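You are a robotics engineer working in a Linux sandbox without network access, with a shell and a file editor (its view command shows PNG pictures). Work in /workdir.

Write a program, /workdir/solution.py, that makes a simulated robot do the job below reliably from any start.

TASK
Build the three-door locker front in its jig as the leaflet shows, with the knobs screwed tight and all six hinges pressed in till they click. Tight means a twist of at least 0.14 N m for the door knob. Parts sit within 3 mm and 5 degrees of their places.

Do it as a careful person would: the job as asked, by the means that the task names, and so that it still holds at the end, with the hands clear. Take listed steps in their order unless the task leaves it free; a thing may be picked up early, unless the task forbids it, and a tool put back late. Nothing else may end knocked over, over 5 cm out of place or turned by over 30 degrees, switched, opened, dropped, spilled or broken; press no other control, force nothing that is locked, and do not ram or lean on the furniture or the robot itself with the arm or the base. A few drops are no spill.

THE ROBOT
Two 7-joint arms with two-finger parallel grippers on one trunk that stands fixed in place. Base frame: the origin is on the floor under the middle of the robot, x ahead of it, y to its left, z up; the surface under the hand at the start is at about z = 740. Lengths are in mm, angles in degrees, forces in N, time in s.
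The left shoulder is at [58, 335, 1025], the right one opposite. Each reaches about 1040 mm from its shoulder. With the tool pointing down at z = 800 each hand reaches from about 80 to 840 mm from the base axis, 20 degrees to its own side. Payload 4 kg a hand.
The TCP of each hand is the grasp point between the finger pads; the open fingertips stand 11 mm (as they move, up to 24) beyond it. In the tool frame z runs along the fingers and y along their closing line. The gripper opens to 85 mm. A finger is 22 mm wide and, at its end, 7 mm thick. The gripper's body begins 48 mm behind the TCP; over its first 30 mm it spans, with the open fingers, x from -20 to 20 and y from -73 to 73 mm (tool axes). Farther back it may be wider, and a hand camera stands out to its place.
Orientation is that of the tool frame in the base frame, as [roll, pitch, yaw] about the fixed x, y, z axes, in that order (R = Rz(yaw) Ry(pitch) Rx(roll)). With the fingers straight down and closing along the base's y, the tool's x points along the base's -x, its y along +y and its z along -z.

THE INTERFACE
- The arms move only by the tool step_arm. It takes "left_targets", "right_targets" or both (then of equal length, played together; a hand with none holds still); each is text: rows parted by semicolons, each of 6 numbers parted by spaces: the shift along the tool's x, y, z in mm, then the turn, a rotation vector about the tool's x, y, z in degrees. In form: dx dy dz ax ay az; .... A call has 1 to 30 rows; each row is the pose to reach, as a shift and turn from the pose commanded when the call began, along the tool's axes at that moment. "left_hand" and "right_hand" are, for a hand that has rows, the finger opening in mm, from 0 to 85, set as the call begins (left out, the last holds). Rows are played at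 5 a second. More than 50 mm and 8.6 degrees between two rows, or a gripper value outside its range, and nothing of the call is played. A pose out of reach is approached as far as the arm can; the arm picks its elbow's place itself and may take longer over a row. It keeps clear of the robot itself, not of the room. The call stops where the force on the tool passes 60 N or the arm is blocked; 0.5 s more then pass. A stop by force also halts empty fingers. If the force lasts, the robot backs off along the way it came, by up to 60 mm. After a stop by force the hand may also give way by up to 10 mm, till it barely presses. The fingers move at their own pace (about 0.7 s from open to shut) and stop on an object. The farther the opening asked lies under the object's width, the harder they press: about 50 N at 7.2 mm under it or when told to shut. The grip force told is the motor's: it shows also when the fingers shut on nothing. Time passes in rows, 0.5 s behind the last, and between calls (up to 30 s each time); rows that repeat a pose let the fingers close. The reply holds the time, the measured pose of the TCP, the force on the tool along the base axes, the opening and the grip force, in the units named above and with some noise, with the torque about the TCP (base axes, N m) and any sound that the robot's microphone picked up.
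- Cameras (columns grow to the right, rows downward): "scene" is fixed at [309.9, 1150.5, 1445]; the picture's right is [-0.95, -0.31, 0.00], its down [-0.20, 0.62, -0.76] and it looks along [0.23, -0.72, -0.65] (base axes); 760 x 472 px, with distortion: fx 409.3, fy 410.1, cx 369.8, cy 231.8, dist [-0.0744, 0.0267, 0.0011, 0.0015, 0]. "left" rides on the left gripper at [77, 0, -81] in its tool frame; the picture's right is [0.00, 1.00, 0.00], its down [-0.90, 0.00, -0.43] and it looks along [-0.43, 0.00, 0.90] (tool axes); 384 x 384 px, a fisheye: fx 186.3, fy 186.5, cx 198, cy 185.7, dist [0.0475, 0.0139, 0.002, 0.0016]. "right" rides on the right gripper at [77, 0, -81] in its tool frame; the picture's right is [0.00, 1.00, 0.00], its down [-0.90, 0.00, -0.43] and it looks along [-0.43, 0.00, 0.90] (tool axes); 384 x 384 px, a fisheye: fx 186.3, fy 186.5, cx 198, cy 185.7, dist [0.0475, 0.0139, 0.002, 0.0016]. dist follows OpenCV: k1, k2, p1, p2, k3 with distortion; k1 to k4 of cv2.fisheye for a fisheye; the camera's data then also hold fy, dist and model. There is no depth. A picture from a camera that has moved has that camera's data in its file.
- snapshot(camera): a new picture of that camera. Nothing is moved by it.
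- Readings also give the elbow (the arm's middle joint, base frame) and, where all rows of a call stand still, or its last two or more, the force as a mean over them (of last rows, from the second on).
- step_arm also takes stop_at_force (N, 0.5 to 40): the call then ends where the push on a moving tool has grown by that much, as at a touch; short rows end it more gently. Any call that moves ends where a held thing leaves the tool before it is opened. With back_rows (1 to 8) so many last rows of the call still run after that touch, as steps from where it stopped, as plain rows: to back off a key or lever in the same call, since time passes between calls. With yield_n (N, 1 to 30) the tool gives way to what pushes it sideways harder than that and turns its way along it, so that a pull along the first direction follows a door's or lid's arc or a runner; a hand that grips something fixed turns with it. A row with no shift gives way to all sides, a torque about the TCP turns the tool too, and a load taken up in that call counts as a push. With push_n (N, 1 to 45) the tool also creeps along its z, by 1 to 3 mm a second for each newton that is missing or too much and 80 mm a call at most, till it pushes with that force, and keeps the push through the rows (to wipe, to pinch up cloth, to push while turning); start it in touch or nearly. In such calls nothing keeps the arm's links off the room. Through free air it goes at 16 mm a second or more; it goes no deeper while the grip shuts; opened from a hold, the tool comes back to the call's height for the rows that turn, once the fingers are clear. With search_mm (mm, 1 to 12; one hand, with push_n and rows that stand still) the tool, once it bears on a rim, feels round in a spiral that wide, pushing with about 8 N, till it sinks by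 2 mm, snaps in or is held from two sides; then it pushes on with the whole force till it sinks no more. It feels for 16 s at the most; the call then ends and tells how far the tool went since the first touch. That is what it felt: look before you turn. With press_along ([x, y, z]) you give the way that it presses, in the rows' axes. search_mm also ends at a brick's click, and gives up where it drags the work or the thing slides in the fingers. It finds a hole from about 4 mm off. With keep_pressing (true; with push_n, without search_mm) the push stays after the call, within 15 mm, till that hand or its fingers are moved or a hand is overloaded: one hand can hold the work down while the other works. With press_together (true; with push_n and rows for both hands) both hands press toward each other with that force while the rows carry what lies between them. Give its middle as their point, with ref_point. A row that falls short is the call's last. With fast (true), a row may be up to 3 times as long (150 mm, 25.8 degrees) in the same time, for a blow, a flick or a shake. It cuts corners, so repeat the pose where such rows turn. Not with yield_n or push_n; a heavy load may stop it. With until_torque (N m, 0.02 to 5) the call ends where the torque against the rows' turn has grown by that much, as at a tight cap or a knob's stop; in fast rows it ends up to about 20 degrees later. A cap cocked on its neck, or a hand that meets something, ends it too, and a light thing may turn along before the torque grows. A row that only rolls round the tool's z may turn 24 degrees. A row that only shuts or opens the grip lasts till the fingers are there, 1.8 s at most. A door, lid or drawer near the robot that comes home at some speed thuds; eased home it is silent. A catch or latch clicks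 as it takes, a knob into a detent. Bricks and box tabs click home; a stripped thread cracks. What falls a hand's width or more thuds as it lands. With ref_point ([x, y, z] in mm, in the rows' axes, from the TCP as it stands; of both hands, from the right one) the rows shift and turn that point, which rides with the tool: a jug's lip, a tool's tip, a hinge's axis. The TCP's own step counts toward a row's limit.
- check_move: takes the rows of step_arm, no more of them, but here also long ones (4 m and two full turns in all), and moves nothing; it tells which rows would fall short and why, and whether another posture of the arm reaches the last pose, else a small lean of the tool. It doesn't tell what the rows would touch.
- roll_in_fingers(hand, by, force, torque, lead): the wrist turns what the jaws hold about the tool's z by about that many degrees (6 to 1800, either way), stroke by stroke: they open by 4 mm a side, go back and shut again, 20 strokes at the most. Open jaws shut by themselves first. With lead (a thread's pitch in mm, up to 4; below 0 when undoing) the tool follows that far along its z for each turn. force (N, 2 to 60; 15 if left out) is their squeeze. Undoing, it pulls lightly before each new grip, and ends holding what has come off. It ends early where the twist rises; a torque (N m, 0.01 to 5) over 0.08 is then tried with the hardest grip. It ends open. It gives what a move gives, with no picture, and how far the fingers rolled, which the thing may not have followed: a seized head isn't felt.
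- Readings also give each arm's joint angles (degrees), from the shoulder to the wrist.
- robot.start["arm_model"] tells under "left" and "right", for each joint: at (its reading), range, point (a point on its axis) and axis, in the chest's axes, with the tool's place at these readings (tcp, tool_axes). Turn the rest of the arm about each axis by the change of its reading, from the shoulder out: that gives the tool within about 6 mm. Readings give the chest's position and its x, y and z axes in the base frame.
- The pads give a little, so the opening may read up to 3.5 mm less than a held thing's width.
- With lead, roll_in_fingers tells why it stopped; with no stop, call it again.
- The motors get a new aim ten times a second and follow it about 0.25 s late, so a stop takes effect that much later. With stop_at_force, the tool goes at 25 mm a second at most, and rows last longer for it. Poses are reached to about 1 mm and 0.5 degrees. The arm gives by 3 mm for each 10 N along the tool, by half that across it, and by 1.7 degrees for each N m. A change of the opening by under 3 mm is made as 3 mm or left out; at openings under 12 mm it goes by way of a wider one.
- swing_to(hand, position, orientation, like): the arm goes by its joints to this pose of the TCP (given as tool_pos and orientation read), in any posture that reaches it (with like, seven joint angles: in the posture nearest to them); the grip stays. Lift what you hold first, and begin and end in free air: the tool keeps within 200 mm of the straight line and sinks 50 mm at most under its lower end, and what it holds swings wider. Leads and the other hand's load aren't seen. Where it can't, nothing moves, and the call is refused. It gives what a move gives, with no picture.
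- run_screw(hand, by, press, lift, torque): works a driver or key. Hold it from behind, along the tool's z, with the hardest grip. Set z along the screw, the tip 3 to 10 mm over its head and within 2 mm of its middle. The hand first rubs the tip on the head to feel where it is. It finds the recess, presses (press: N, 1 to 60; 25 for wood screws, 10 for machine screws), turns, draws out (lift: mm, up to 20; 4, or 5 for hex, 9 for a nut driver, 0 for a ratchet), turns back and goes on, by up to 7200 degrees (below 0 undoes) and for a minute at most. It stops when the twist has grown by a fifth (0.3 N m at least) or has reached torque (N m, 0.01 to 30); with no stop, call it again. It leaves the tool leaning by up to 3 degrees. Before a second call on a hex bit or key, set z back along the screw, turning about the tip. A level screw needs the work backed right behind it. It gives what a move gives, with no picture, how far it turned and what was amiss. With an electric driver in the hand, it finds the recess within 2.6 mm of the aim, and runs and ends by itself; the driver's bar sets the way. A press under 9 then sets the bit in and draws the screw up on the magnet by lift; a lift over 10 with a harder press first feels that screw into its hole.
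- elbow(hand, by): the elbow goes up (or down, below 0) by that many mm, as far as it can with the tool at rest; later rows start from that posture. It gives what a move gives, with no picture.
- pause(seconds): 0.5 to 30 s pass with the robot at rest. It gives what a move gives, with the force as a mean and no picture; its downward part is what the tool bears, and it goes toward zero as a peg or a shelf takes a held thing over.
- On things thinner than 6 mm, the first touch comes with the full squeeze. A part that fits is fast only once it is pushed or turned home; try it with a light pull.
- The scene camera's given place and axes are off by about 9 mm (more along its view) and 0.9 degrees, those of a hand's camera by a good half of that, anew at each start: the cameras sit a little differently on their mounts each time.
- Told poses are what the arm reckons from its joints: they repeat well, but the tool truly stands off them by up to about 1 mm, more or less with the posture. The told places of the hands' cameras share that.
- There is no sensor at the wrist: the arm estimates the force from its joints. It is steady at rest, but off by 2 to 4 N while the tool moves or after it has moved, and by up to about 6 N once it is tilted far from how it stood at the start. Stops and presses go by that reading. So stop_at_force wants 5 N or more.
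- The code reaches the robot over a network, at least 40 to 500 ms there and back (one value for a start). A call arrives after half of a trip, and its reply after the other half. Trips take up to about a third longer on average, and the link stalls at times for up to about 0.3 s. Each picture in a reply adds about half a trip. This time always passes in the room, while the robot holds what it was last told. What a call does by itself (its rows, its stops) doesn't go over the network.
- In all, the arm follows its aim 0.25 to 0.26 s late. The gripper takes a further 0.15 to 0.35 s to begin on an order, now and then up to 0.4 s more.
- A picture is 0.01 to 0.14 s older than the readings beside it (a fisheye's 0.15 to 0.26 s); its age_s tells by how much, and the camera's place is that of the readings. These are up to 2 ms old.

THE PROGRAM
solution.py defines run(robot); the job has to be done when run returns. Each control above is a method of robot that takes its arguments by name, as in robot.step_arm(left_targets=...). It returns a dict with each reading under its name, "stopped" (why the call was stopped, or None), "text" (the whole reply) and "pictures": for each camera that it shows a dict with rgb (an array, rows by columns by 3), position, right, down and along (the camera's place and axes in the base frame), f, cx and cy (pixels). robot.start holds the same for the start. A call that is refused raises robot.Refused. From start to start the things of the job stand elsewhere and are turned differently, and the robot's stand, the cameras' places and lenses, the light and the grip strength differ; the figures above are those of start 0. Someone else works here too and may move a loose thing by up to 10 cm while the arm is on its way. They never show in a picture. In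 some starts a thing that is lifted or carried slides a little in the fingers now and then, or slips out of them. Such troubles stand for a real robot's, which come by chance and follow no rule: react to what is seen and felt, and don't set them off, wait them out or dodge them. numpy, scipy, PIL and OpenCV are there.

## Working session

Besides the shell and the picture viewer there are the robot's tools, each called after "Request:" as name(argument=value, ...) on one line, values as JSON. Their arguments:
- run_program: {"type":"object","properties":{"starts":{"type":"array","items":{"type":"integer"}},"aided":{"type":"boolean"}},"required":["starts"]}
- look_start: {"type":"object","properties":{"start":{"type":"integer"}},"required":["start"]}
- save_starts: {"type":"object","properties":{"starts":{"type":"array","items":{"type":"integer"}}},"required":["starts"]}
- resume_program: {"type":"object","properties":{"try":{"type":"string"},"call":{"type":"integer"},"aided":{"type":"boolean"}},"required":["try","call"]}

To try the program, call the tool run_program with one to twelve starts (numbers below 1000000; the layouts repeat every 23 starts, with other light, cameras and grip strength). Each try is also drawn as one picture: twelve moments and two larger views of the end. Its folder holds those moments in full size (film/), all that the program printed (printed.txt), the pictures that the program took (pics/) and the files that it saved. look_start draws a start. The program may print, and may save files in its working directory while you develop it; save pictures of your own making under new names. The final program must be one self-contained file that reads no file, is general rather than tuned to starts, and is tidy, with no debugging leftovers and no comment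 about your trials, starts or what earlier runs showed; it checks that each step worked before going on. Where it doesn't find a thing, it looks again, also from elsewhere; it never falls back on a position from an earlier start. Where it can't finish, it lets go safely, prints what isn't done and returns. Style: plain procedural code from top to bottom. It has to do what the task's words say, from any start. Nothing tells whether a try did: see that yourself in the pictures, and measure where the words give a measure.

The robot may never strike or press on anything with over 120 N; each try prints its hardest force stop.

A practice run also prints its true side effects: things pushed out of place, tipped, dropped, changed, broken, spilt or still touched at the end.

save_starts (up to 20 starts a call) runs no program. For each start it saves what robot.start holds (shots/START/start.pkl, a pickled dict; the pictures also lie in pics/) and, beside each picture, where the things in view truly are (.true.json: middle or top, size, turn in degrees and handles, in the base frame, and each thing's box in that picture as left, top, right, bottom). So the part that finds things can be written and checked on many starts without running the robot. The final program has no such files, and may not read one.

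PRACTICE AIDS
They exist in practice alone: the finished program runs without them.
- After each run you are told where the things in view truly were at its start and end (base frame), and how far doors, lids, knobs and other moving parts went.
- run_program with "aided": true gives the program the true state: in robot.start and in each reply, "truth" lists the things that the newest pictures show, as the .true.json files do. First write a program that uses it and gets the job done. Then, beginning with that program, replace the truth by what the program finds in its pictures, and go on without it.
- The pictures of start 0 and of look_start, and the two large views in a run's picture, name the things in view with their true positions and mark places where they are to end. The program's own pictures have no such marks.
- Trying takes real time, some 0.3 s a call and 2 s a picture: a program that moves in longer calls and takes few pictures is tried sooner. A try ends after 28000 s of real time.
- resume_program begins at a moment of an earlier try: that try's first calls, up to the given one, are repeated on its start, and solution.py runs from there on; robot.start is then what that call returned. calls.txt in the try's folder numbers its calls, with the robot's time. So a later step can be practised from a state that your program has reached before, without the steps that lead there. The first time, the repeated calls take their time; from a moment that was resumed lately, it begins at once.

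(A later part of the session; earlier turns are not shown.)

```bash
cd /workdir; wc -l src/*.py dev/*.py; cat src/10_core.py src/20_camera.py
```

```text
   224 src/10_core.py
   270 src/20_camera.py
    46 src/30_shapes.py
   142 src/40_find.py
   195 src/50_plan.py
   179 src/60_handle.py
    83 src/70_survey.py
   199 src/80_build.py
    42 dev/L.py
    36 dev/bundle.py
    25 dev/c1.py
    21 dev/chkfind.py
    20 dev/chkplan.py
     3 dev/col.py
    35 dev/common.py
    43 dev/devtail.py
    39 dev/e1.py
    25 dev/e2.py
    35 dev/e3.py
    28 dev/e4.py
    27 dev/e5.py
    43 dev/e6.py
    57 dev/e7.py
    38 dev/fit0.py
     5 dev/full.py
    64 dev/geo.py
    52 dev/lib0.py
     8 dev/mk.py
    10 dev/show.py
    14 dev/t0.py
    22 dev/t1.py
     4 dev/v1.py
     4 dev/v7.py
  2038 total
"""Builds the three-door locker front: rails, stiles, doors, knobs, hinges.

Lengths are in mm and angles in degrees. A pose is a 4 x 4 matrix in the base frame. A part's
frame lies in the middle of its top face, with z up and y along its length.
"""
from itertools import islice, product

import cv2
import numpy as np
from scipy.ndimage import gaussian_filter1d, map_coordinates, spline_filter
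from scipy.optimize import least_squares, linear_sum_assignment
from scipy.spatial.transform import Rotation

HANDS = ("left", "right")
SIDE = {"left": 1, "right": -1}
SHOULDER = {"left": np.array([58.0, 335, 1025]), "right": np.array([58.0, -335, 1025])}
UPPER_ARM, FOREARM, WRIST_TO_TCP = 421, 314, 310
REACH = (262, 729)                      # of the wrist from the shoulder
TABLE = 740.0
UP = np.array([0.0, 0, 1])

state = {}


class Trouble(Exception):
    """A step did not work out; the caller may try it again."""


# ------------------------------------------------------------------------------------ geometry

def turn(vector):
    return Rotation.from_rotvec(np.asarray(vector, float), degrees=True).as_matrix()


def frame(position=(0, 0, 0), axes=None):
    pose = np.eye(4)
    pose[:3, 3] = position
    if axes is not None:
        pose[:3, :3] = axes
    return pose


def level(x, y, z, yaw=0.0):
    return frame((x, y, z), turn((0, 0, yaw)))


def inv(pose):
    return np.linalg.inv(pose)


def carried(pose, points):
    return np.asarray(points, float) @ pose[:3, :3].T + pose[:3, 3]


def shifted(pose, dx=0.0, dy=0.0, dz=0.0):
    return frame((dx, dy, dz)) @ pose


def nudged(pose, six):
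    """The pose shifted and turned along its own axes."""
    return pose @ frame(six[:3], turn(six[3:6]))


def between(start, end):
    """The shift and turn that lead from one pose to another, along the first one's axes."""
    step = inv(start) @ end
    return np.r_[step[:3, 3], Rotation.from_matrix(step[:3, :3]).as_rotvec(degrees=True)]


def yaw_of(pose):
    return np.degrees(np.arctan2(pose[1, 0] - pose[0, 1], pose[0, 0] + pose[1, 1]))


def tilt_of(pose):
    return np.degrees(np.arccos(np.clip(pose[2, 2], -1, 1)))


def flattened(pose, z):
    return level(pose[0, 3], pose[1, 3], z, yaw_of(pose))


def gap(first, second):
    return float(np.hypot(*(first[:2, 3] - second[:2, 3])))


def heading(angle):
    return np.array([np.cos(np.radians(angle)), np.sin(np.radians(angle))])


def wrap(angle, period=360):
    return (angle + period / 2) % period - period / 2


# -------------------------------------------------------------------------------------- motion

FINGERS_DOWN = np.diag([-1.0, 1, -1])


def tool_pose(position, yaw, pitch=0.0, roll=0.0):
    """At yaw 0 the camera is on the robot's side; pitch points the fingers to the camera's side."""
    return frame(position, turn((0, 0, yaw)) @ turn((roll, pitch, 0)) @ FINGERS_DOWN)


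def wrist_from_shoulder(hand, pose):
    return pose[:3, 3] - WRIST_TO_TCP * pose[:3, 2] - SHOULDER[hand]


def wrist_twist(hand, pose, near=180):
    """The wrist's twist, which runs from 0 to 360 between its stops, and the yaw that goes with it."""
    arm = wrist_from_shoulder(hand, pose)
    bearing = np.degrees(np.arctan2(arm[1], arm[0]))
    twist = near + wrap(SIDE[hand] * (yaw_of(pose[:3, :3] @ FINGERS_DOWN) - bearing) - near)
    return twist, bearing + SIDE[hand] * twist


def tool_angles(hand, pose, near=180):
    yaw = wrist_twist(hand, pose, near)[1]
    roll, pitch, _ = Rotation.from_matrix(turn((0, 0, -yaw)) @ pose[:3, :3] @ FINGERS_DOWN).as_rotvec(degrees=True)
    return np.array([yaw, pitch, roll])


def wrist_bend(hand, pose):
    """How far the tool is bent down from the forearm's line, with the elbow up."""
    arm = wrist_from_shoulder(hand, pose)
    span, outward = np.linalg.norm(arm), arm[:2] / np.hypot(*arm[:2])
    at_wrist = np.arccos(np.clip((span ** 2 + FOREARM ** 2 - UPPER_ARM ** 2) / (2 * span * FOREARM), -1, 1))
    return np.degrees(np.arcsin(arm[2] / span) - at_wrist - np.arctan2(pose[2, 2], pose[:2, 2] @ outward))


def reaches(hand, pose, spare=0):
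    arm = wrist_from_shoulder(hand, pose)
    return (REACH[0] + spare <= np.linalg.norm(arm) <= REACH[1] - spare and arm[0] > 60
            and 4 < wrist_bend(hand, pose) < 112 and abs(wrist_twist(hand, pose)[0] - 180) <= 155 - spare)


def within_reach(hand, pose):
    """The pose, shifted level toward or away from the shoulder as far as the reach demands."""
    arm = wrist_from_shoulder(hand, pose)
    wanted = np.clip(np.linalg.norm(arm), REACH[0] + 1, REACH[1] - 1)
    return shifted(pose, *(arm[:2] * (np.sqrt(max(wanted ** 2 - arm[2] ** 2, 1)) / np.hypot(*arm[:2]) - 1)))


def tip_length(opening):
    """How far the fingertips stand beyond the TCP."""
    return float(np.interp(opening, (0, 15, 30, 45, 60, 72, 85), (24.3, 24.3, 23.5, 21.9, 19, 15.7, 11)))


def order(control, **arguments):
    try:
        reply = getattr(state["robot"], control)(**arguments)
    except state["robot"].Refused as refusal:
        raise Trouble(f"{control} was refused: {refusal}")
    if "left_tool_pos" in reply:
        state["reading"] = reply
    state["heard"] += "".join(line for line in reply["text"].splitlines() if line.startswith("heard"))
    return reply


def read(hand, name):
    return np.array(state["reading"][f"{hand}_{name}"], float)


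def tool(hand):
    axes = Rotation.from_euler("xyz", read(hand, "orientation"), degrees=True).as_matrix()
    return frame(read(hand, "tool_pos"), axes)


def play(hand, poses, opening=None, **options):
    """Runs through the poses, which count from where the tool is now. Returns the reply."""
    start = tool(hand)
    options[f"{hand}_targets"] = ";".join(" ".join(f"{v:.3f}" for v in between(start, p)) for p in poses)
    if opening is not None:
        options[f"{hand}_hand"] = float(np.clip(opening, 0, 85))
    return order("step_arm", **options)


def path(hand, goals, pace):
    """Poses on straight ways from goal to goal that keep the wrist between its stops."""
    poses, start = [], tool(hand)
    angles = tool_angles(hand, start, 180 - read(hand, "joint angles")[6])
    for goal in goals:
        span, swing = goal[:3, 3] - start[:3, 3], tool_angles(hand, goal) - angles
        count = int(max(1, np.ceil(np.linalg.norm(span) / pace), np.ceil(np.linalg.norm(swing) / min(8, pace / 4))))
        poses += [within_reach(hand, tool_pose(start[:3, 3] + share * span, *(angles + share * swing)))
                  for share in np.arange(1, count) / count] + [goal]
        start, angles = goal, angles + swing
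    return poses


def move(hand, *goals, opening=None, pace=40, hold=0, within=4.0):
    """Goes through free air by way of the goals; raises Trouble if the tool does not get there."""
    poses, corrections = path(hand, goals, pace) + [goals[-1]] * hold, 2
    while poses:
        count = len(poses) if len(poses) <= 30 else 24
        turned = [np.linalg.norm(between(tool(hand), p)[3:]) > 165 for p in poses[:count]]
        count = turned.index(True) if any(turned) else count
        stopped = play(hand, poses[:count], opening)["stopped"]
        aim, poses, opening = poses[count - 1], poses[count:], None
        miss = between(tool(hand), aim)
        miss = max(np.linalg.norm(miss[:3]), 2.5 * np.linalg.norm(miss[3:]))
        if stopped or miss > (45 if corrections else 6):
            raise Trouble(f"the {hand} hand did not get where it was sent ({stopped or 'out of reach'})")
        if corrections and miss > (6 if poses else within):
            poses, corrections = path(hand, [aim], pace) + [aim] + poses, corrections - 1


def set_fingers(hand, opening):
    play(hand, [tool(hand)], opening)
    return float(read(hand, "width"))


def feel(hand, goal, force=7, pace=3.0):
    """Goes slowly straight to the goal. Returns whether a touch ended the move."""
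    start = tool(hand)
    step = between(start, goal)
    count = int(np.clip(np.ceil(np.linalg.norm(step[:3]) / pace), 1, 30))
    rows = [nudged(start, step * k / count) for k in range(1, count + 1)]
    return bool(play(hand, rows, stop_at_force=force)["stopped"])



def push(hand, force, rows, **options):
    """Presses straight down while the tool runs through the rows."""
    return play(hand, rows, push_n=force, press_along=[float(v) for v in -tool(hand)[2, :3]], **options)

# ------------------------------------------------------------------------------------- cameras

CAMERA_MOUNT = frame((77, 0, -81), np.array([[0, -0.9026, -0.4305], [1, 0, 0], [0, -0.4305, 0.9026]]))


def box_points(x, y, z, step):
    sides = [np.linspace(a, b, int(np.ceil(abs(b - a) / step)) + 1) for a, b in (x, y, z)]
    return np.stack(np.meshgrid(*sides), -1).reshape(-1, 3)


def gripper_boxes(opening):
    """Finger pads, finger links and palm, as ranges along the tool's axes."""
    tip, half = tip_length(opening), opening / 2
    boxes = [((-38, 38), (-42, 42), (-140, -52))]
    for s in (1, -1):
        boxes.append(((-11, 11), (s * half, s * (half + 8)), (tip - 36, tip)))
        boxes.append(((-15, 15), (s * max(half - 6, 0), s * (half + 31)), (tip - 58, tip - 36)))
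        boxes.append(((-20, 20), (0, s * (52 + half / 2)), (-78, tip - 58)))
    return boxes


def camera_of(view, offset=None):
    """The camera's pose, from the tool's pose and the calibrated offset of its mount."""
    return nudged(view["tool"] @ CAMERA_MOUNT, state["mount"][view["hand"]] if offset is None else offset)


def pixels(view, points, camera=None):
    q = carried(inv(camera_of(view) if camera is None else camera), points)
    radius = np.maximum(np.hypot(q[..., 0], q[..., 1]), 1e-9)
    angle = np.arctan2(radius, q[..., 2])
    scale = angle * np.polyval(np.r_[view["dist"][3::-1], 1], angle * angle) / radius
    return np.stack([view["cx"] + view["f"] * q[..., 0] * scale, view["cy"] + view["fy"] * q[..., 1] * scale], -1)


def clear_pixels(view):
    """Mask of the pixels that show the scene rather than the lens rim, the gripper or its load."""
    calibrated = state["mount"][view["hand"]].any()
    if view.get("masked") != (calibrated, len(view["hidden"])):
        mask = np.zeros(view["rgb"].shape[:2], np.uint8)
        cv2.circle(mask, (int(view["cx"]), int(view["cy"])), int(view["f"] * 1.12), 1, -1)
        for points in view["hidden"]:
            outline = cv2.convexHull(pixels(view, points).astype(np.float32))
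            cv2.fillConvexPoly(mask, outline.round().astype(np.int32), 0)
        margin = np.ones((5, 5) if calibrated else (31, 31), np.uint8)
        view.update(mask=cv2.erode(mask, margin, borderValue=0), masked=(calibrated, len(view["hidden"])))
    return view["mask"]


def picture(hand):
    """A picture from the hand's camera. The hand must have stood still for two rows."""
    view = dict(order("snapshot", camera=hand)["pictures"][hand])
    hidden = [carried(tool(hand), box_points(*box, 12)) for box in gripper_boxes(float(read(hand, "width")))]
    view.update(hand=hand, tool=tool(hand), hidden=hidden)
    return view


def log_colours(view):
    logs = np.log(cv2.GaussianBlur(view["rgb"].astype(np.float32), (0, 0), 0.7) + 2)
    cast = state["cast"][view["hand"]]
    return logs[..., 0] - logs[..., 1] - cast[0], logs[..., 1] - logs[..., 2] - cast[1], logs[..., 1]


def ground_light(view):
    """The logarithm of the bench's brightness in this picture."""
    if "ground" not in view:
        red, yellow, light = log_colours(view)
        plain = (clear_pixels(view) > 0) & (yellow > 0.06) & (yellow < 0.36) & (light > 3.7)
        ground = np.r_[light[plain & (red < -0.07)], light[plain & (red > 0.13) & (light < 5.05)] + 0.22]
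        view["ground"] = np.median(ground) if len(ground) > 1500 else 4.7
    return view["ground"]


def balance_white(views):
    """Takes out a camera's colour cast, by the green of the bench."""
    red, yellow, light = np.concatenate([np.array(log_colours(view))[:, clear_pixels(view) > 0] for view in views], 1)
    green = (red < -0.05) & (yellow > 0) & (yellow < 0.4) & (light > 3.7)
    if green.sum() > 3000:
        state["cast"][views[0]["hand"]] += (np.median(red[green]) + 0.19, np.median(yellow[green]) - 0.2)


def exposure(view):
    return np.exp(1.6 * (ground_light(view) - 4.7))


def ramp(value, low, high):
    return np.clip((value - low) / (high - low), 0, 1)


def colour_maps(view):
    """Per pixel, from 0 to 1: how well it passes for bench, jig, door, pine or a black part."""
    if "maps" not in view:
        red, yellow, light = log_colours(view)
        light = light - ground_light(view)
        orange = ramp(yellow, 0.38, 0.5) * ramp(red, 0.12, 0.22) * ramp(light, -0.7, -0.4)
        dim = ramp(light, -0.9, -0.7) * ramp(light, 0.5, 0.35)
        view["maps"] = {
            "green": ramp(red, 0, -0.06) * dim,
            "brown": ramp(red, 0.05, 0.11) * dim * (1 - orange),
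            "orange": orange,
            "pale": ramp(light, 0.2, 0.4) * ramp(red, -0.09, -0.04) * ramp(yellow, 0.5, 0.4),
            "black": ramp(light, -0.35, -0.6) * ramp(red, -0.08, 0) * ramp(yellow, 0.36, 0.26),
        }
    return view["maps"]


def grid_points(area, z, cell):
    xs, ys = np.arange(area[0], area[1], cell), np.arange(area[2], area[3], cell)
    return np.stack(np.broadcast_arrays(xs[:, None], ys[None, :], z), -1)


def sample(image, where):
    where = where.astype(np.float32)
    return cv2.remap(image.astype(np.float32), where[..., 0], where[..., 1], cv2.INTER_LINEAR)


def top_view(views, colours, points):
    """Colour maps added up on a level grid, each place taken from the steepest views of it."""
    total, weights = 0, 1e-12
    for view in views:
        where = pixels(view, points)
        ray = camera_of(view)[:3, 3] - points
        distance = np.linalg.norm(ray, axis=-1)
        weight = (sample(clear_pixels(view), where) > 0.99) * (ray[..., 2] / distance) ** 16 * (300 / distance) ** 3
        total = total + weight * sample(sum(colour_maps(view)[colour] for colour in colours), where)
        weights = weights + weight
    return np.minimum(total / weights, 1).astype(np.float32)


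def rectangle_kernel(size, yaw, cell, rim):
    """Weights that average a turned rectangle and take off the average of a rim around it."""
    half = int(np.hypot(size[0] / 2 + rim[1], size[1] / 2 + rim[1]) / cell) + 1
    x, y = np.meshgrid(*[np.arange(-half, half + 1) * cell] * 2, indexing="ij")
    c, s = heading(yaw)
    out_x, out_y = abs(c * x + s * y) - size[0] / 2, abs(c * y - s * x) - size[1] / 2
    inside = np.maximum(out_x, out_y) < -1
    sides = (out_x > rim[0]) & (out_x < rim[1]) & (out_y < 0)
    ends = (out_y > rim[0]) & (out_y < rim[1]) & (out_x < 0)
    return (inside / inside.sum() - 0.6 * sides / sides.sum() - 0.4 * ends / ends.sum()).astype(np.float32)


def find_rectangles(image, points, size, yaws, count, least, rim=(3, 13)):
    """Poses and scores of the best separate rectangles of this size in a top view."""
    cell = points[1, 0, 0] - points[0, 0, 0]
    best, best_yaw = np.full(image.shape, -1.0), np.zeros(image.shape)
    for yaw in yaws:
        score = cv2.filter2D(image, -1, rectangle_kernel(size, yaw, cell, rim), borderType=cv2.BORDER_CONSTANT)
        best_yaw[score > best] = yaw
        best = np.maximum(best, score)
    found = []
    while len(found) < count and best.max() > least:
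        at = np.unravel_index(np.argmax(best), best.shape)
        pose = level(*points[at], best_yaw[at])
        found.append((pose, best[at]))
        local = carried(inv(pose), points)
        best[(abs(local[..., 0]) < size[0] * 0.9) & (abs(local[..., 1]) < size[1] * 0.8)] = -1
    return found


# -------------------------------------------------------------------------------- edge fitting
# An outline is an array of rows: a point on an edge, the edge's outward normal, +1 if the inside
# is the brighter side or -1 if it is the darker one, and a group (along y, along x, or round).

def straight_edge(start, end, sign=1):
    """The outside lies to the right of the way from start to end."""
    start, end = np.array(start, float), np.array(end, float)
    length = np.linalg.norm(end - start)
    dx, dy = (end - start) / length
    places = np.linspace(2, length - 2, max(int(length / 3), 4))
    return np.array([[start[0] + s * dx, start[1] + s * dy, 0, dy, -dx, 0, sign, round(abs(dx))] for s in places])


def box_edges(x, y, sign=1):
    corners = [(x[0], y[0]), (x[1], y[0]), (x[1], y[1]), (x[0], y[1])]
    return np.vstack([straight_edge(corners[k], corners[(k + 1) % 4], sign) for k in range(4)])


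def round_edges(centres, radius, sign, count=12):
    normals = heading(np.arange(count) * 360 / count).T
    return np.array([[x + radius * a, y + radius * b, 0, a, b, 0, sign, 2] for x, y in centres for a, b in normals])


def edges_toward(outline, eye):
    """Leaves out the straight edges whose side face the eye sees, as their place is ambiguous."""
    return outline[(outline[:, 7] == 2) | (((outline[:, :3] - eye) * outline[:, 3:6]).sum(1) > -3)]


def edge_slopes(view, shape, outline, pose, span, camera):
    """Slope of the picture across each edge point, for offsets of up to span mm.

    Returns the offsets, the slopes, the points' pixels and their pixel step for 1 mm outward.
    """
    points, normals = carried(pose, outline[:, :3]), outline[:, 3:6] @ pose[:3, :3].T
    at = pixels(view, points, camera)
    tangent = pixels(view, points + np.cross(pose[:3, 2], normals) * 0.5, camera) - at
    tangent /= np.linalg.norm(tangent, axis=1, keepdims=True)
    step = (pixels(view, points + normals * 0.5, camera) - at) * 2
    step -= tangent * (step * tangent).sum(1, keepdims=True)
    offsets = np.arange(-span - 1.6, span + 1.61, 0.2)
    where = at[:, None] + step[:, None] * offsets[None, :, None]
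    if shape["mix"] not in view:
        view[shape["mix"]] = spline_filter((view["rgb"] / 255) ** 1.6 @ shape["mix"] / exposure(view), mode="nearest")
    profiles = map_coordinates(view[shape["mix"]], [where[..., 1], where[..., 0]], mode="nearest", prefilter=False)
    slopes = -gaussian_filter1d(profiles, 2.0, order=1, axis=1) * outline[:, 6:7] / 0.2
    slopes /= np.maximum(np.linalg.norm(step, axis=1, keepdims=True), 0.3)
    slopes[sample(clear_pixels(view), where)[:, 8:-8].min(1) < 0.99] = np.nan
    return offsets[7:-7], slopes[:, 7:-7], at, step


def edge_points(view, shape, pose, span, camera):
    """The outline's rows that are in sight, those that are found, their pixels and normals."""
    eye = carried(inv(pose), camera[:3, 3])
    outline = edges_toward(shape["outline"], eye)
    outline = outline[np.hypot(*(outline[:, :2] - eye[:2]).T) < 1.9 * eye[2]]
    if not len(outline):
        return outline, outline, np.zeros((0, 2)), np.zeros((0, 2))
    offsets, slopes, at, step = edge_slopes(view, shape, outline, pose, span, camera)
    in_sight = ~np.isnan(slopes[:, 0])
    slopes = np.nan_to_num(slopes)
    peak = 1 + np.argmax(slopes[:, 1:-1] * np.exp(-0.5 * (offsets[1:-1] / span) ** 2), 1)
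    rows = np.arange(len(outline))
    for _ in range(3):
        rising = np.sign(slopes[rows, peak + 1] - slopes[rows, peak - 1]).astype(int)
        peak = np.clip(peak + rising * (slopes[rows, peak + rising] > slopes[rows, peak]), 1, len(offsets) - 2)
    a, b, c = slopes[rows, peak - 1], slopes[rows, peak], slopes[rows, peak + 1]
    found = in_sight & (b > shape["faint"]) & (b >= a) & (b >= c)
    offset = offsets[peak] + 0.1 * (a - c) / np.minimum(a - 2 * b + c, -1e-9)
    normal = step / np.linalg.norm(step, axis=1, keepdims=True)
    return outline[in_sight], outline[found], (at + step * offset[:, None])[found], normal[found]


def fit(views, shape, pose, spread, spans=(7, 3.5, 2, 1.5), pivot=np.eye(4), mount=False):
    """Fits a shape's outline to the views.

    spread holds how far the pose may be off along and about the axes of the pivot, a frame on the
    part (0 where it is certain). Returns the pose and the share of the outline in sight that
    agrees with it; its worst group counts most. With mount, the camera is calibrated on the way.
    """
    hand = views[0]["hand"]
    spread = np.r_[spread, 0.3, (10, 10, 10, 1.5, 1.5, 1.5) if mount else np.zeros(6)]
    free = spread > 0
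    values = np.zeros(13)

    def unpack(trial):
        full = np.zeros(13)
        full[free] = trial
        cameras = [camera_of(view, state["mount"][hand] + full[7:] if mount else None) for view in views]
        return nudged(pose @ pivot, full) @ inv(pivot), full[6], cameras

    def errors(trial):
        placed, swell, cameras = unpack(trial)
        return np.concatenate([((pixels(view, carried(placed, rows[:, :3]), camera) - at) * normal).sum(1)
                               + swell * rows[:, 6] for view, camera, (_, rows, at, normal) in zip(views, cameras, seen)])

    def residuals(trial):
        error = errors(trial) / max(0.5, span / 4)
        return np.r_[np.sign(error) * np.sqrt(np.log1p(error ** 2)), trial / spread[free]]

    for span in spans:
        placed, _, cameras = unpack(values[free])
        seen = [edge_points(view, shape, placed, span, camera) for view, camera in zip(views, cameras)]
        if sum(len(found[1]) for found in seen) < 8:
            return pose, 0.0
        values[free] = least_squares(residuals, values[free], x_scale=spread[free], max_nfev=15, ftol=1e-4).x
    in_sight, found = (np.concatenate([rows[k][:, 7] for rows in seen]) for k in (0, 1))
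    agreeing = found[abs(errors(values[free])) < 0.8]
    shares = [((agreeing == group).sum() + 0.5) / ((in_sight == group).sum() + 1) for group in set(shape["outline"][:, 7])]
    if mount:
        state["mount"][hand] = state["mount"][hand] + values[7:]
    return unpack(values[free])[0], float(np.mean(shares) + min(shares)) / 2
```

```bash
cd /workdir; cat src/30_shapes.py src/40_find.py
```

```text
# --------------------------------------------------------------------------------------- parts

BOARD = TABLE + 9                       # top of the jig's board
FRAME_TOP = BOARD + 18
BLOCK_TOP, TRAY_TOP = TABLE + 22, TABLE + 14
BENCH = (-288, 462, -685, 685)          # the bench top around the jig's middle
RAIL_X = 93                             # the rails' middles, to both sides of the jig's middle
NOTCHES = (-294, -98, 98, 294)
BAYS = (-196, 0, 196)
HINGE_Y = (-48, 48)                     # from a door's middle
RAIL_HOLE_X, DOOR_HOLE_X, STUD_X = -7, 62.7, -45.5

RAIL_ENDS = np.r_[-337, [y + side for y in NOTCHES for side in (-18.3, 18.3)], 337].reshape(-1, 2)
RAIL_EDGES = np.vstack([box_edges((-18, 18), y) for y in RAIL_ENDS])
RAIL_HOLES = round_edges([(RAIL_HOLE_X, bay + y) for bay in BAYS for y in HINGE_Y], 3.8, -1)
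DOOR_EDGES = box_edges((-73.5, 73.5), (-78.5, 78.5))
DOOR_HOLES = round_edges([(DOOR_HOLE_X, y) for y in HINGE_Y], 3.8, -1)
JIG_EDGES = box_edges((-127.5, 127.5), (-355, 355))
HINGE_EDGES = box_edges((-21, 21), (-15, 15), -1)

# depth and rise reach from a part's frame down to its foot and up to its top; turns are the yaws
# at which it fits alike; mix weighs red, green and blue so that its edges stand out.
PINE = dict(colour="pale", mix=(0.5, 0.3, 0.2), faint=0.015, depth=18, rise=0)
BLACK = dict(colour="black", mix=(0.2, 0.6, 0.2), faint=0.006)
SHAPES = {
    "door": dict(colour="orange", mix=(1, 0, -0.6), faint=0.012, depth=18, rise=0, size=(147, 157), count=3,
                 turns=(0,), outline=np.vstack([DOOR_EDGES, DOOR_HOLES])),
    "drilled rail": dict(PINE, size=(36, 674), count=1, turns=(0,), outline=np.vstack([RAIL_EDGES, RAIL_HOLES])),
    "plain rail": dict(PINE, size=(36, 674), count=1, turns=(0, 180), outline=RAIL_EDGES),
    "stile": dict(PINE, size=(36, 222), count=4, turns=(0, 180), outline=box_edges((-18, 18), (-111, 111))),
    "hinge": dict(BLACK, depth=11, rise=8, size=(42, 32), count=6, turns=(0, 180), outline=np.vstack([
        HINGE_EDGES[(abs(HINGE_EDGES[:, 0]) > 9) & (np.hypot(*HINGE_EDGES[:, :2].T) < 23.5)],
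        round_edges([(-11.5, 0), (11.5, 0)], 3.5, 1)])),
    "knob": dict(BLACK, depth=20, rise=6, size=(30, 30), count=3, turns=range(0, 360, 30),
                 outline=round_edges([(0, 0)], 15, -1, 36)),
}
JIG = dict(mix=(1, -1, 0), faint=0.003, size=(255, 710),
           outline=JIG_EDGES[(abs(JIG_EDGES[:, 1]) < 300) | (abs(JIG_EDGES[:, 0]) < 55)])
NOTCH_EDGES = np.vstack([box_edges((-18, 18), y) for y in ((-42, -18.3), (18.3, 42))])
NOTCH_EDGES[abs(NOTCH_EDGES[:, 1]) < 19, 7] = 2
NOTCH = dict(PINE, outline=NOTCH_EDGES[abs(NOTCH_EDGES[:, 1]) < 41])
HOLE = dict(mix=(0.7, 0.3, 0), faint=0.015, outline=round_edges([(0, 0)], 3.8, -1, 20))
BARE_DOOR = dict(SHAPES["door"], outline=DOOR_EDGES)
LEAFLET_FOOT = dict(mix=(1, -0.7, 0), faint=0.01, outline=np.array([[0, y, 0, -1, 0, 0, 1, 2] for y in range(-190, 191, 5)]))


# ------------------------------------------------------------------------------ finding things
# A solid is the pose of a top face and its size; it fills all the room below that face.

def solids(without=None):
    """The bench, the trunk, the jig with its pockets, the other fixtures and the parts."""
    found = [(level(0, 0, TABLE), (9000, 9000)), (level(0, 0, 1300), (290, 600))]
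    if "jig" in state:
        found.append((state["jig"], JIG["size"]))
        found += [(state["jig"] @ level(x, y, 11), (69, 38)) for x in (-RAIL_X, RAIL_X) for y in (-336, 336)]
    found += state["fixtures"]
    for part in state["parts"]:
        if part is not without:
            shape = SHAPES[part["kind"]]
            found.append((part["pose"] @ level(0, 0, shape["rise"]), shape["size"]))
            if part["kind"] == "door":
                found.append((part["pose"] @ level(STUD_X, 0, 11), (12, 12)))
    return found


def outside(points, pose, size):
    """How far the points lie beside a rectangle; below 0 where they are over it."""
    return (abs(carried(inv(pose), points)[..., :2]) - np.array(size) / 2).max(-1)


def clearance(points, obstacles):
    frames = np.linalg.inv([pose for pose, _ in obstacles])
    local = points @ frames[:, :3, :3].transpose(0, 2, 1) + frames[:, None, :3, 3]
    beside = abs(local[..., :2]) - np.array([size for _, size in obstacles])[:, None] / 2
    return float(np.maximum(beside.max(-1), local[..., 2]).min())


def bench_grid(z):
    x, y = state["jig"][:2, 3]
    return grid_points(np.array(BENCH) + (x, x, y, y), z, 3)


def steepest(views, pose):
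    """The views that show this place, the closest and steepest first."""
    def slant(view):
        ray = camera_of(view)[:3, 3] - pose[:3, 3]
        return np.hypot(*ray[:2]) / ray[2] + np.linalg.norm(ray) / 400

    return sorted((view for view in views if sample(clear_pixels(view), pixels(view, pose[None, None, :3, 3])) > 0), key=slant)


def resting_heights(kind, pose, without=None):
    """The heights at which a part may lie flat in this place."""
    under = [top[2, 3] for top, size in solids(without) if tilt_of(top) < 10 and outside(pose[:3, 3], top, size) < 0]
    floor = max(z for z in under if z < FRAME_TOP + 5)
    heights = [floor + SHAPES[kind]["depth"]]
    if kind == "door" and floor == TABLE:
        heights.insert(0, BLOCK_TOP + 18)
    if kind == "hinge" and floor == TRAY_TOP:
        heights.insert(0, TRAY_TOP + 2)
    return heights


def measure(views, kind, pose, heights):
    """Fits a part that lies flat at one of the heights, or else leans on something."""
    best, best_share = pose, -1.0
    for z in heights:
        for spans in ((6, 3, 2, 1.5), (14, 7, 3.5, 2, 1.5)):
            flat, share = fit(views, SHAPES[kind], flattened(pose, z), (8, 8, 0, 0, 0, 4 * (kind != "knob")), spans)
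            if share > best_share + (0.15 if z != heights[0] else 0):
                best, best_share = flat, share
            if best_share > 0.8:
                return best, best_share
    if kind != "knob":
        leaning, share = fit(views, SHAPES[kind], pose, (10, 10, 15, 8, 8, 4), (12, 7, 3.5, 2, 1.5))
        if share > max(best_share + 0.15, 0.7) and (tilt_of(leaning) > 3.5 or abs(leaning[2, 3] - best[2, 3]) > 4):
            return leaning, share
    return best, best_share


def missing(kind):
    return SHAPES[kind]["count"] - sum(part["kind"] == kind for part in state["parts"])


def find(views, kind, least=0.55):
    """Notes the missing parts of this kind that the views show."""
    shape = SHAPES[kind]
    points = bench_grid(BLOCK_TOP + 18 if kind == "door" else TABLE + 18)
    image = top_view(views, [shape["colour"]], points)
    for part in state["parts"]:
        if SHAPES[part["kind"]]["colour"] == shape["colour"]:
            image[outside(points, part["pose"], SHAPES[part["kind"]]["size"]) < 4] = 0
    leaflet = carried(inv(state["leaflet"]), points)
    image[(leaflet[..., 0] > 0) & (abs(leaflet[..., 1]) < 215 + leaflet[..., 0] * (shape["colour"] == "black") / 4)] = 0
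    yaws = np.arange(-90, 90, min(1000 / shape["size"][1], 15))
    guesses = [level(0, 0, 0, yaw) for yaw in {"door": (0, 90, 180, 270), "drilled rail": (0, 180)}.get(kind, (0,))]
    guesses += [level(0, y, 0) for y in (-20, 20) if kind == "stile"]
    found = []
    for pose, score in find_rectangles(image, points, shape["size"], yaws, shape["count"] + 2, 0.3):
        fits = [(pose, 0)]
        for view in steepest(views, pose)[:3]:
            if max(share for _, share in fits) < 0.8:
                fits += [measure([view], kind, pose @ guess, resting_heights(kind, pose)) for guess in guesses]
        pose, share = max(fits, key=lambda result: result[1])
        found.append((pose, (2 * share + score) / 3))
    for pose, share in sorted(found, key=lambda result: -result[1]):
        known = any(gap(pose, part["pose"]) < 18 for part in state["parts"] if part["kind"] == kind)
        note("found", kind, pose[:3, 3], yaw_of(pose), tilt_of(pose), share, known) if missing(kind) else None
        if share > least and missing(kind) and not known:
            state["parts"].append({"kind": kind, "pose": pose, "placed": False})


def find_fixtures(views):
    """Notes the hinge tray and the blocks that have no door on them."""
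    for z, size, colours, count in ((TRAY_TOP, (126, 164), ["brown", "black"], 1), (BLOCK_TOP, (84, 84), ["brown"], 3)):
        points = bench_grid(z)
        image = top_view(views, colours, points)
        for top, known in solids()[2:]:
            image[outside(points, top, known) < 6] = 0
        state["fixtures"] += [(pose, size) for pose, _ in find_rectangles(image, points, size, range(-90, 90, 3), count, 0.65)]


def find_leaflet(views):
    """Notes the leaflet, which leans back from its foot behind the jig."""
    points = bench_grid(TABLE + 8)
    ahead = carried(inv(state["jig"]), points)[..., 0]
    image = (1 - top_view(views, ["green"], points)) * (ahead > 170) * ramp(ahead, 900, 200)
    for part in state["parts"]:
        image[outside(points, part["pose"], SHAPES[part["kind"]]["size"]) < 8] = 0
    foot = find_rectangles(image, points, (40, 420), np.arange(-8, 8.1, 1), 1, 0.3, rim=(2, 12))
    state["leaflet"] = state["jig"] @ level(215, 0, -12)
    if foot:
        rough = flattened(foot[0][0], TABLE) @ level(-24, 0, 0)
        state["leaflet"] = fit(steepest(views, rough)[:2], LEAFLET_FOOT, rough, (20, 0, 0, 0, 0, 5), (24, 12, 5, 2))[0]
    face = state["leaflet"] @ frame(axes=turn((0, -60, 0))) @ level(150, 0, 2)
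    state["fixtures"].append((face, (320, 440 if foot else 600)))


def take_stock(views):
    state["leaflet"] = state["jig"] @ level(BENCH[1], 0, 0)
    find_fixtures(views)
    for kind in ("door", "drilled rail", "plain rail", "stile"):
        find(views, kind)
    find_leaflet(views)
    for kind in ("hinge", "knob"):
        find(views, kind)
```

```bash
cd /workdir; cat src/50_plan.py
```

```text
# ------------------------------------------------------------------------------------ planning

def hand_points(opening):
    """Points all over the gripper, its camera and the wrist, in the tool frame."""
    boxes = gripper_boxes(opening) + [((38, 98), (-24, 24), (-125, -66)), ((-45, 45), (-45, 45), (-300, -140))]
    return np.vstack([box_points(*box, 12 if box[2][1] > 0 else 40) for box in boxes])


def part_points(kind, margin=0):
    """Points on the part's foot, in its own frame."""
    x, y = np.array(SHAPES[kind]["size"]) / 2 + margin
    return box_points((-x, x), (-y, y), [-SHAPES[kind]["depth"]] * 2, 20)


def make_grip(at, lowest, angles, fingers, cost, firm=True):
    """The fingertips straddle the place at and go down to lowest, both in the part's frame.

    fingers holds the opening on the way in, the width that is held and the opening that squeezes.
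    Only a firm grip will do for fitting the part.
    """
    opening, width, squeeze = fingers
    pose = tool_pose((0, 0, 0), *angles)
    tips = carried(pose, [(x, side * (opening / 2 + 7), tip_length(width)) for x in (-11, 11) for side in (-1, 1)])
    pose[:3, 3] = np.r_[at - tips[:, :2].mean(0), lowest - tips[:, 2].min()]
    return dict(pose=pose, wrist=carried(pose, (0, 0, -WRIST_TO_TCP)), opening=opening, width=width,
                squeeze=squeeze, cost=cost, firm=firm)


def grips_of(kind):
    if kind == "door":
        return [make_grip((STUD_X, 0), 1, (yaw, pitch), (24, 4.5, 0), abs(pitch))
                for yaw in (90, 270) for pitch in (0, 8, -8, 16, 24)]
    if kind == "hinge":
        return [make_grip((0, 0), -0.7, (yaw, pitch), (46, 32, 24), abs(pitch), pitch < 20)
                for yaw in (0, 180) for pitch in (0, 6, -8, 12, 18, 30)]
    if kind == "knob":
        return [make_grip((0, 0), -10.5 - pitch / 7, (yaw, pitch), (46, 29.5, 23), pitch, pitch == 0)
                for yaw in range(0, 360, 30) for pitch in (0, 15, 30, 42)]
    grips = []
    for yaw, pitch in product((90, 270), (0, 8, -10, 16, 24, 32, 40)):
        for y in (0, -30, 30, -60, 60) if kind == "stile" else (0, -25, 25):
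            cost = abs(pitch) / 2 + abs(y) / 4
            grips.append(make_grip((0, y), -14, (yaw, pitch), (47, 36, 0), cost))
            grips.append(make_grip((0, y), -7.3, (yaw, pitch), (47, 36, 0), cost + 20, abs(pitch) < 12))
            for lowest, roll in ((-16.5, 4), (-16.5, 8), (-7.5, 3), (-7.5, 6)) if kind == "stile" else ():
                grips += [make_grip((0, y), lowest, (yaw, pitch, side * roll), (44, 36, 0), cost + 50 + 2 * lowest + 5 * roll,
                                    False) for side in (-1, 1)]
    return grips


def presses_of(kind):
    """Ways to set the shut fingertips on top of a part."""
    return [make_grip((0, 0), SHAPES[kind]["rise"], (yaw, pitch), (0, 0, 0), pitch + abs(wrap(yaw, 180)) / 30)
            for yaw in range(0, 360, 30) for pitch in (0, 5, 10, 18, 26, 34, 42, 48)]


def by_cost(grips):
    return [(hand, grip) for grip in sorted(grips, key=lambda grip: grip["cost"]) for hand in HANDS]


GRIPS = {kind: by_cost(grips_of(kind)) for kind in SHAPES}
PRESSES = {kind: by_cost(presses_of(kind)) for kind in SHAPES}
BODY = [hand_points(opening) for opening in range(86)]


def workable(part, pose, choices, spare=2):
    """Yields those choices of hand and grip that reach the part at this pose and have room there."""
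    obstacles = solids(without=part)
    wrists = carried(pose, np.reshape([grip["wrist"] for _, grip in choices], (-1, 3)))
    for (hand, grip), wrist in zip(choices, wrists):
        if ((wrist - SHOULDER[hand]) ** 2).sum() < REACH[1] ** 2:
            at = pose @ grip["pose"]
            if (reaches(hand, at, spare) and reaches(hand, shifted(at, dz=25), spare)
                    and clearance(carried(at, BODY[grip["opening"]]), obstacles) > (0.6 if spare else -0.4)):
                yield hand, grip


def alike(kind, pose):
    return [pose @ level(0, 0, 0, yaw) for yaw in SHAPES[kind]["turns"]]


def cheapest_move(how, part, choices, targets, spare=2):
    """Of choices that work where the part lies, the best for one of the targets; None if none works."""
    moves = []
    for target in targets:
        for hand, grip in islice(workable(part, target, choices, spare), 6):
            ends = [pose @ grip["pose"] for pose in (part["pose"], target)]
            twists, yaws = zip(*(wrist_twist(hand, end) for end in ends))
            stretch = max(np.linalg.norm(wrist_from_shoulder(hand, end)) for end in ends)
            cost = grip["cost"] + abs(yaws[1] - yaws[0]) / 25 + stretch / 100 + max(abs(t - 180) for t in twists) / 60
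            moves.append(dict(how=how, part=part, hand=hand, grip=grip, target=target, cost=cost + gap(*ends) / 100))
    return min(moves, key=lambda found: found["cost"], default=None)


def lies_free(kind, pose, margin, obstacles):
    """Whether a part at this pose lies on the bench, or wholly on the board, with this margin around it."""
    x, y = (carried(pose, part_points(kind) * 0.6) - state["jig"][:3, 3]).T[:2]
    area = carried(pose, part_points(kind, margin) + 4 * UP)
    return (BENCH[0] + 12 < x.min() and x.max() < BENCH[1] and BENCH[2] + 30 < y.min() and y.max() < BENCH[3] - 30
            and (area[0, 2] < BOARD or outside(area, state["jig"], JIG["size"]).max() < 0) and clearance(area, obstacles) > 0)


def free_spots(part):
    """Yields poses in which the part would lie flat and free, the nearest first."""
    kind, obstacles = part["kind"], solids(without=part)
    places = bench_grid(TABLE)[::10, ::13].reshape(-1, 3)
    yaws = (0,) if kind == "knob" else range(0, 360, 30 if kind == "stile" else 90)
    for place in sorted(places, key=lambda place: np.linalg.norm(place - part["pose"][:3, 3])):
        floor = BOARD if outside(place, state["jig"], JIG["size"]) < 0 else TABLE
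        for yaw in sorted(yaws, key=lambda yaw: abs(wrap(yaw - yaw_of(part["pose"])))):
            spot = level(*place[:2], floor + SHAPES[kind]["depth"], yaw)
            if lies_free(kind, spot, 12 if kind == "door" else 28, obstacles):
                yield spot


def relay_move(part, home=None):
    """A move to a free spot from which a firm grip takes the part home; None if there is none."""
    kind = part["kind"]
    choices = list(islice(workable(part, part["pose"], GRIPS[kind]), 30))
    firm = [(hand, grip) for hand, grip in GRIPS[kind] if grip["firm"] and grip["cost"] < 10]
    if home is not None:
        firm = [choice for pose in alike(kind, home) for choice in islice(workable(part, pose, firm), 8)]
    for spot in free_spots(part) if choices and firm else ():
        if next(workable(part, spot, firm, 20), None):
            found = cheapest_move("relay", part, choices, alike(kind, spot) if kind == "knob" else [spot], 6)
            if found:
                return found
    return None


def drag_move(part):
    """A slide over the bench that brings a part within reach of a grip; None if there is none."""
    kind, obstacles, moves = part["kind"], solids(without=part), []
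    presses = list(workable(part, part["pose"], PRESSES[kind]))
    for angle in range(90, 271, 15) if presses else ():
        for length in range(8, 200, 8):
            target = shifted(part["pose"], *heading(angle) * length)
            if not lies_free(kind, target, 4, obstacles):
                break
            choice = next(workable(part, target, GRIPS[kind], 5), None)
            found = choice and cheapest_move("drag", part, presses, [target])
            if found:
                moves.append(dict(found, cost=choice[1]["cost"] + length / 4))
    return min(moves, key=lambda found: found["cost"], default=None)


def lying_on(part):
    """A loose part that lies over this one, or None."""
    foot = carried(part["pose"], part_points(part["kind"]))
    for other in state["parts"]:
        higher = other["pose"][2, 3] > part["pose"][2, 3] + 5
        if higher and not other["placed"] and outside(foot, other["pose"], SHAPES[other["kind"]]["size"]).min() < 2:
            return other
    return None


def next_move(kind, homes):
    """The next move toward filling the homes with the loose parts of this kind."""
    parts = [part for part in state["parts"] if part["kind"] == kind and not part["placed"]]
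    firm = [(hand, grip) for hand, grip in GRIPS[kind] if grip["firm"]]
    choices = [list(workable(part, part["pose"], firm)) for part in parts]
    moves = [[cheapest_move("fit", part, own, alike(kind, home)) for home in homes] for part, own in zip(parts, choices)]
    costs = np.reshape([[(found["cost"] if found else 60 + gap(part["pose"], home) / 100) + 100 * bool(lying_on(part))
                         for found, home in zip(row, homes)] for row, part in zip(moves, parts)], (-1, len(homes)))
    for p, h in sorted(zip(*linear_sum_assignment(costs)), key=lambda pair: costs[pair]):
        cover = lying_on(parts[p])
        found = relay_move(cover) if cover else moves[p][h] or relay_move(parts[p], homes[h]) or drag_move(parts[p])
        if found:
            return dict(found, home=homes[h])
    raise Trouble(f"no {kind} is within reach of a grip" if parts else f"no loose {kind} is to be seen")


def route(hand, goal, points, obstacles):
    """Goals for a way to the goal that keeps the points, which ride on the tool, clear of things."""
    start = tool(hand)
    first, last = tool_angles(hand, start), tool_angles(hand, goal)
    hub = (490, np.clip((start[1, 3] + goal[1, 3]) / 2, *sorted(SIDE[hand] * np.array((-50, 600)))))
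    best, best_room = None, -np.inf
    wanted = min(16, *(clearance(carried(end, points), obstacles) - 2 for end in (start, goal)))
    for rise, by_hub in sorted(product((0, 15, 30, 50, 80, 120, 170, 230), (0, 1)), key=lambda way: way[0] + 60 * way[1]):
        z = max(start[2, 3], goal[2, 3]) + rise
        goals = [frame((*start[:2, 3], z), start[:3, :3])]
        goals += [tool_pose((*hub, z), *angles) for angles in (first, last)] * by_hub
        goals = [within_reach(hand, pose) for pose in goals + [frame((*goal[:2, 3], z), goal[:3, :3])]] + [goal]
        goals = [pose for pose, before in zip(goals, [start] + goals) if abs(between(before, pose)).max() > 0.5] or [goal]
        room = min(clearance(carried(pose, points), obstacles) for pose in path(hand, goals, 25))
        if room > best_room:
            best, best_room = goals, room
        if room >= wanted:
            break
    if best_room < min(wanted, 3) - 3:
        raise Trouble(f"the {hand} hand has no clear way")
    return best
```

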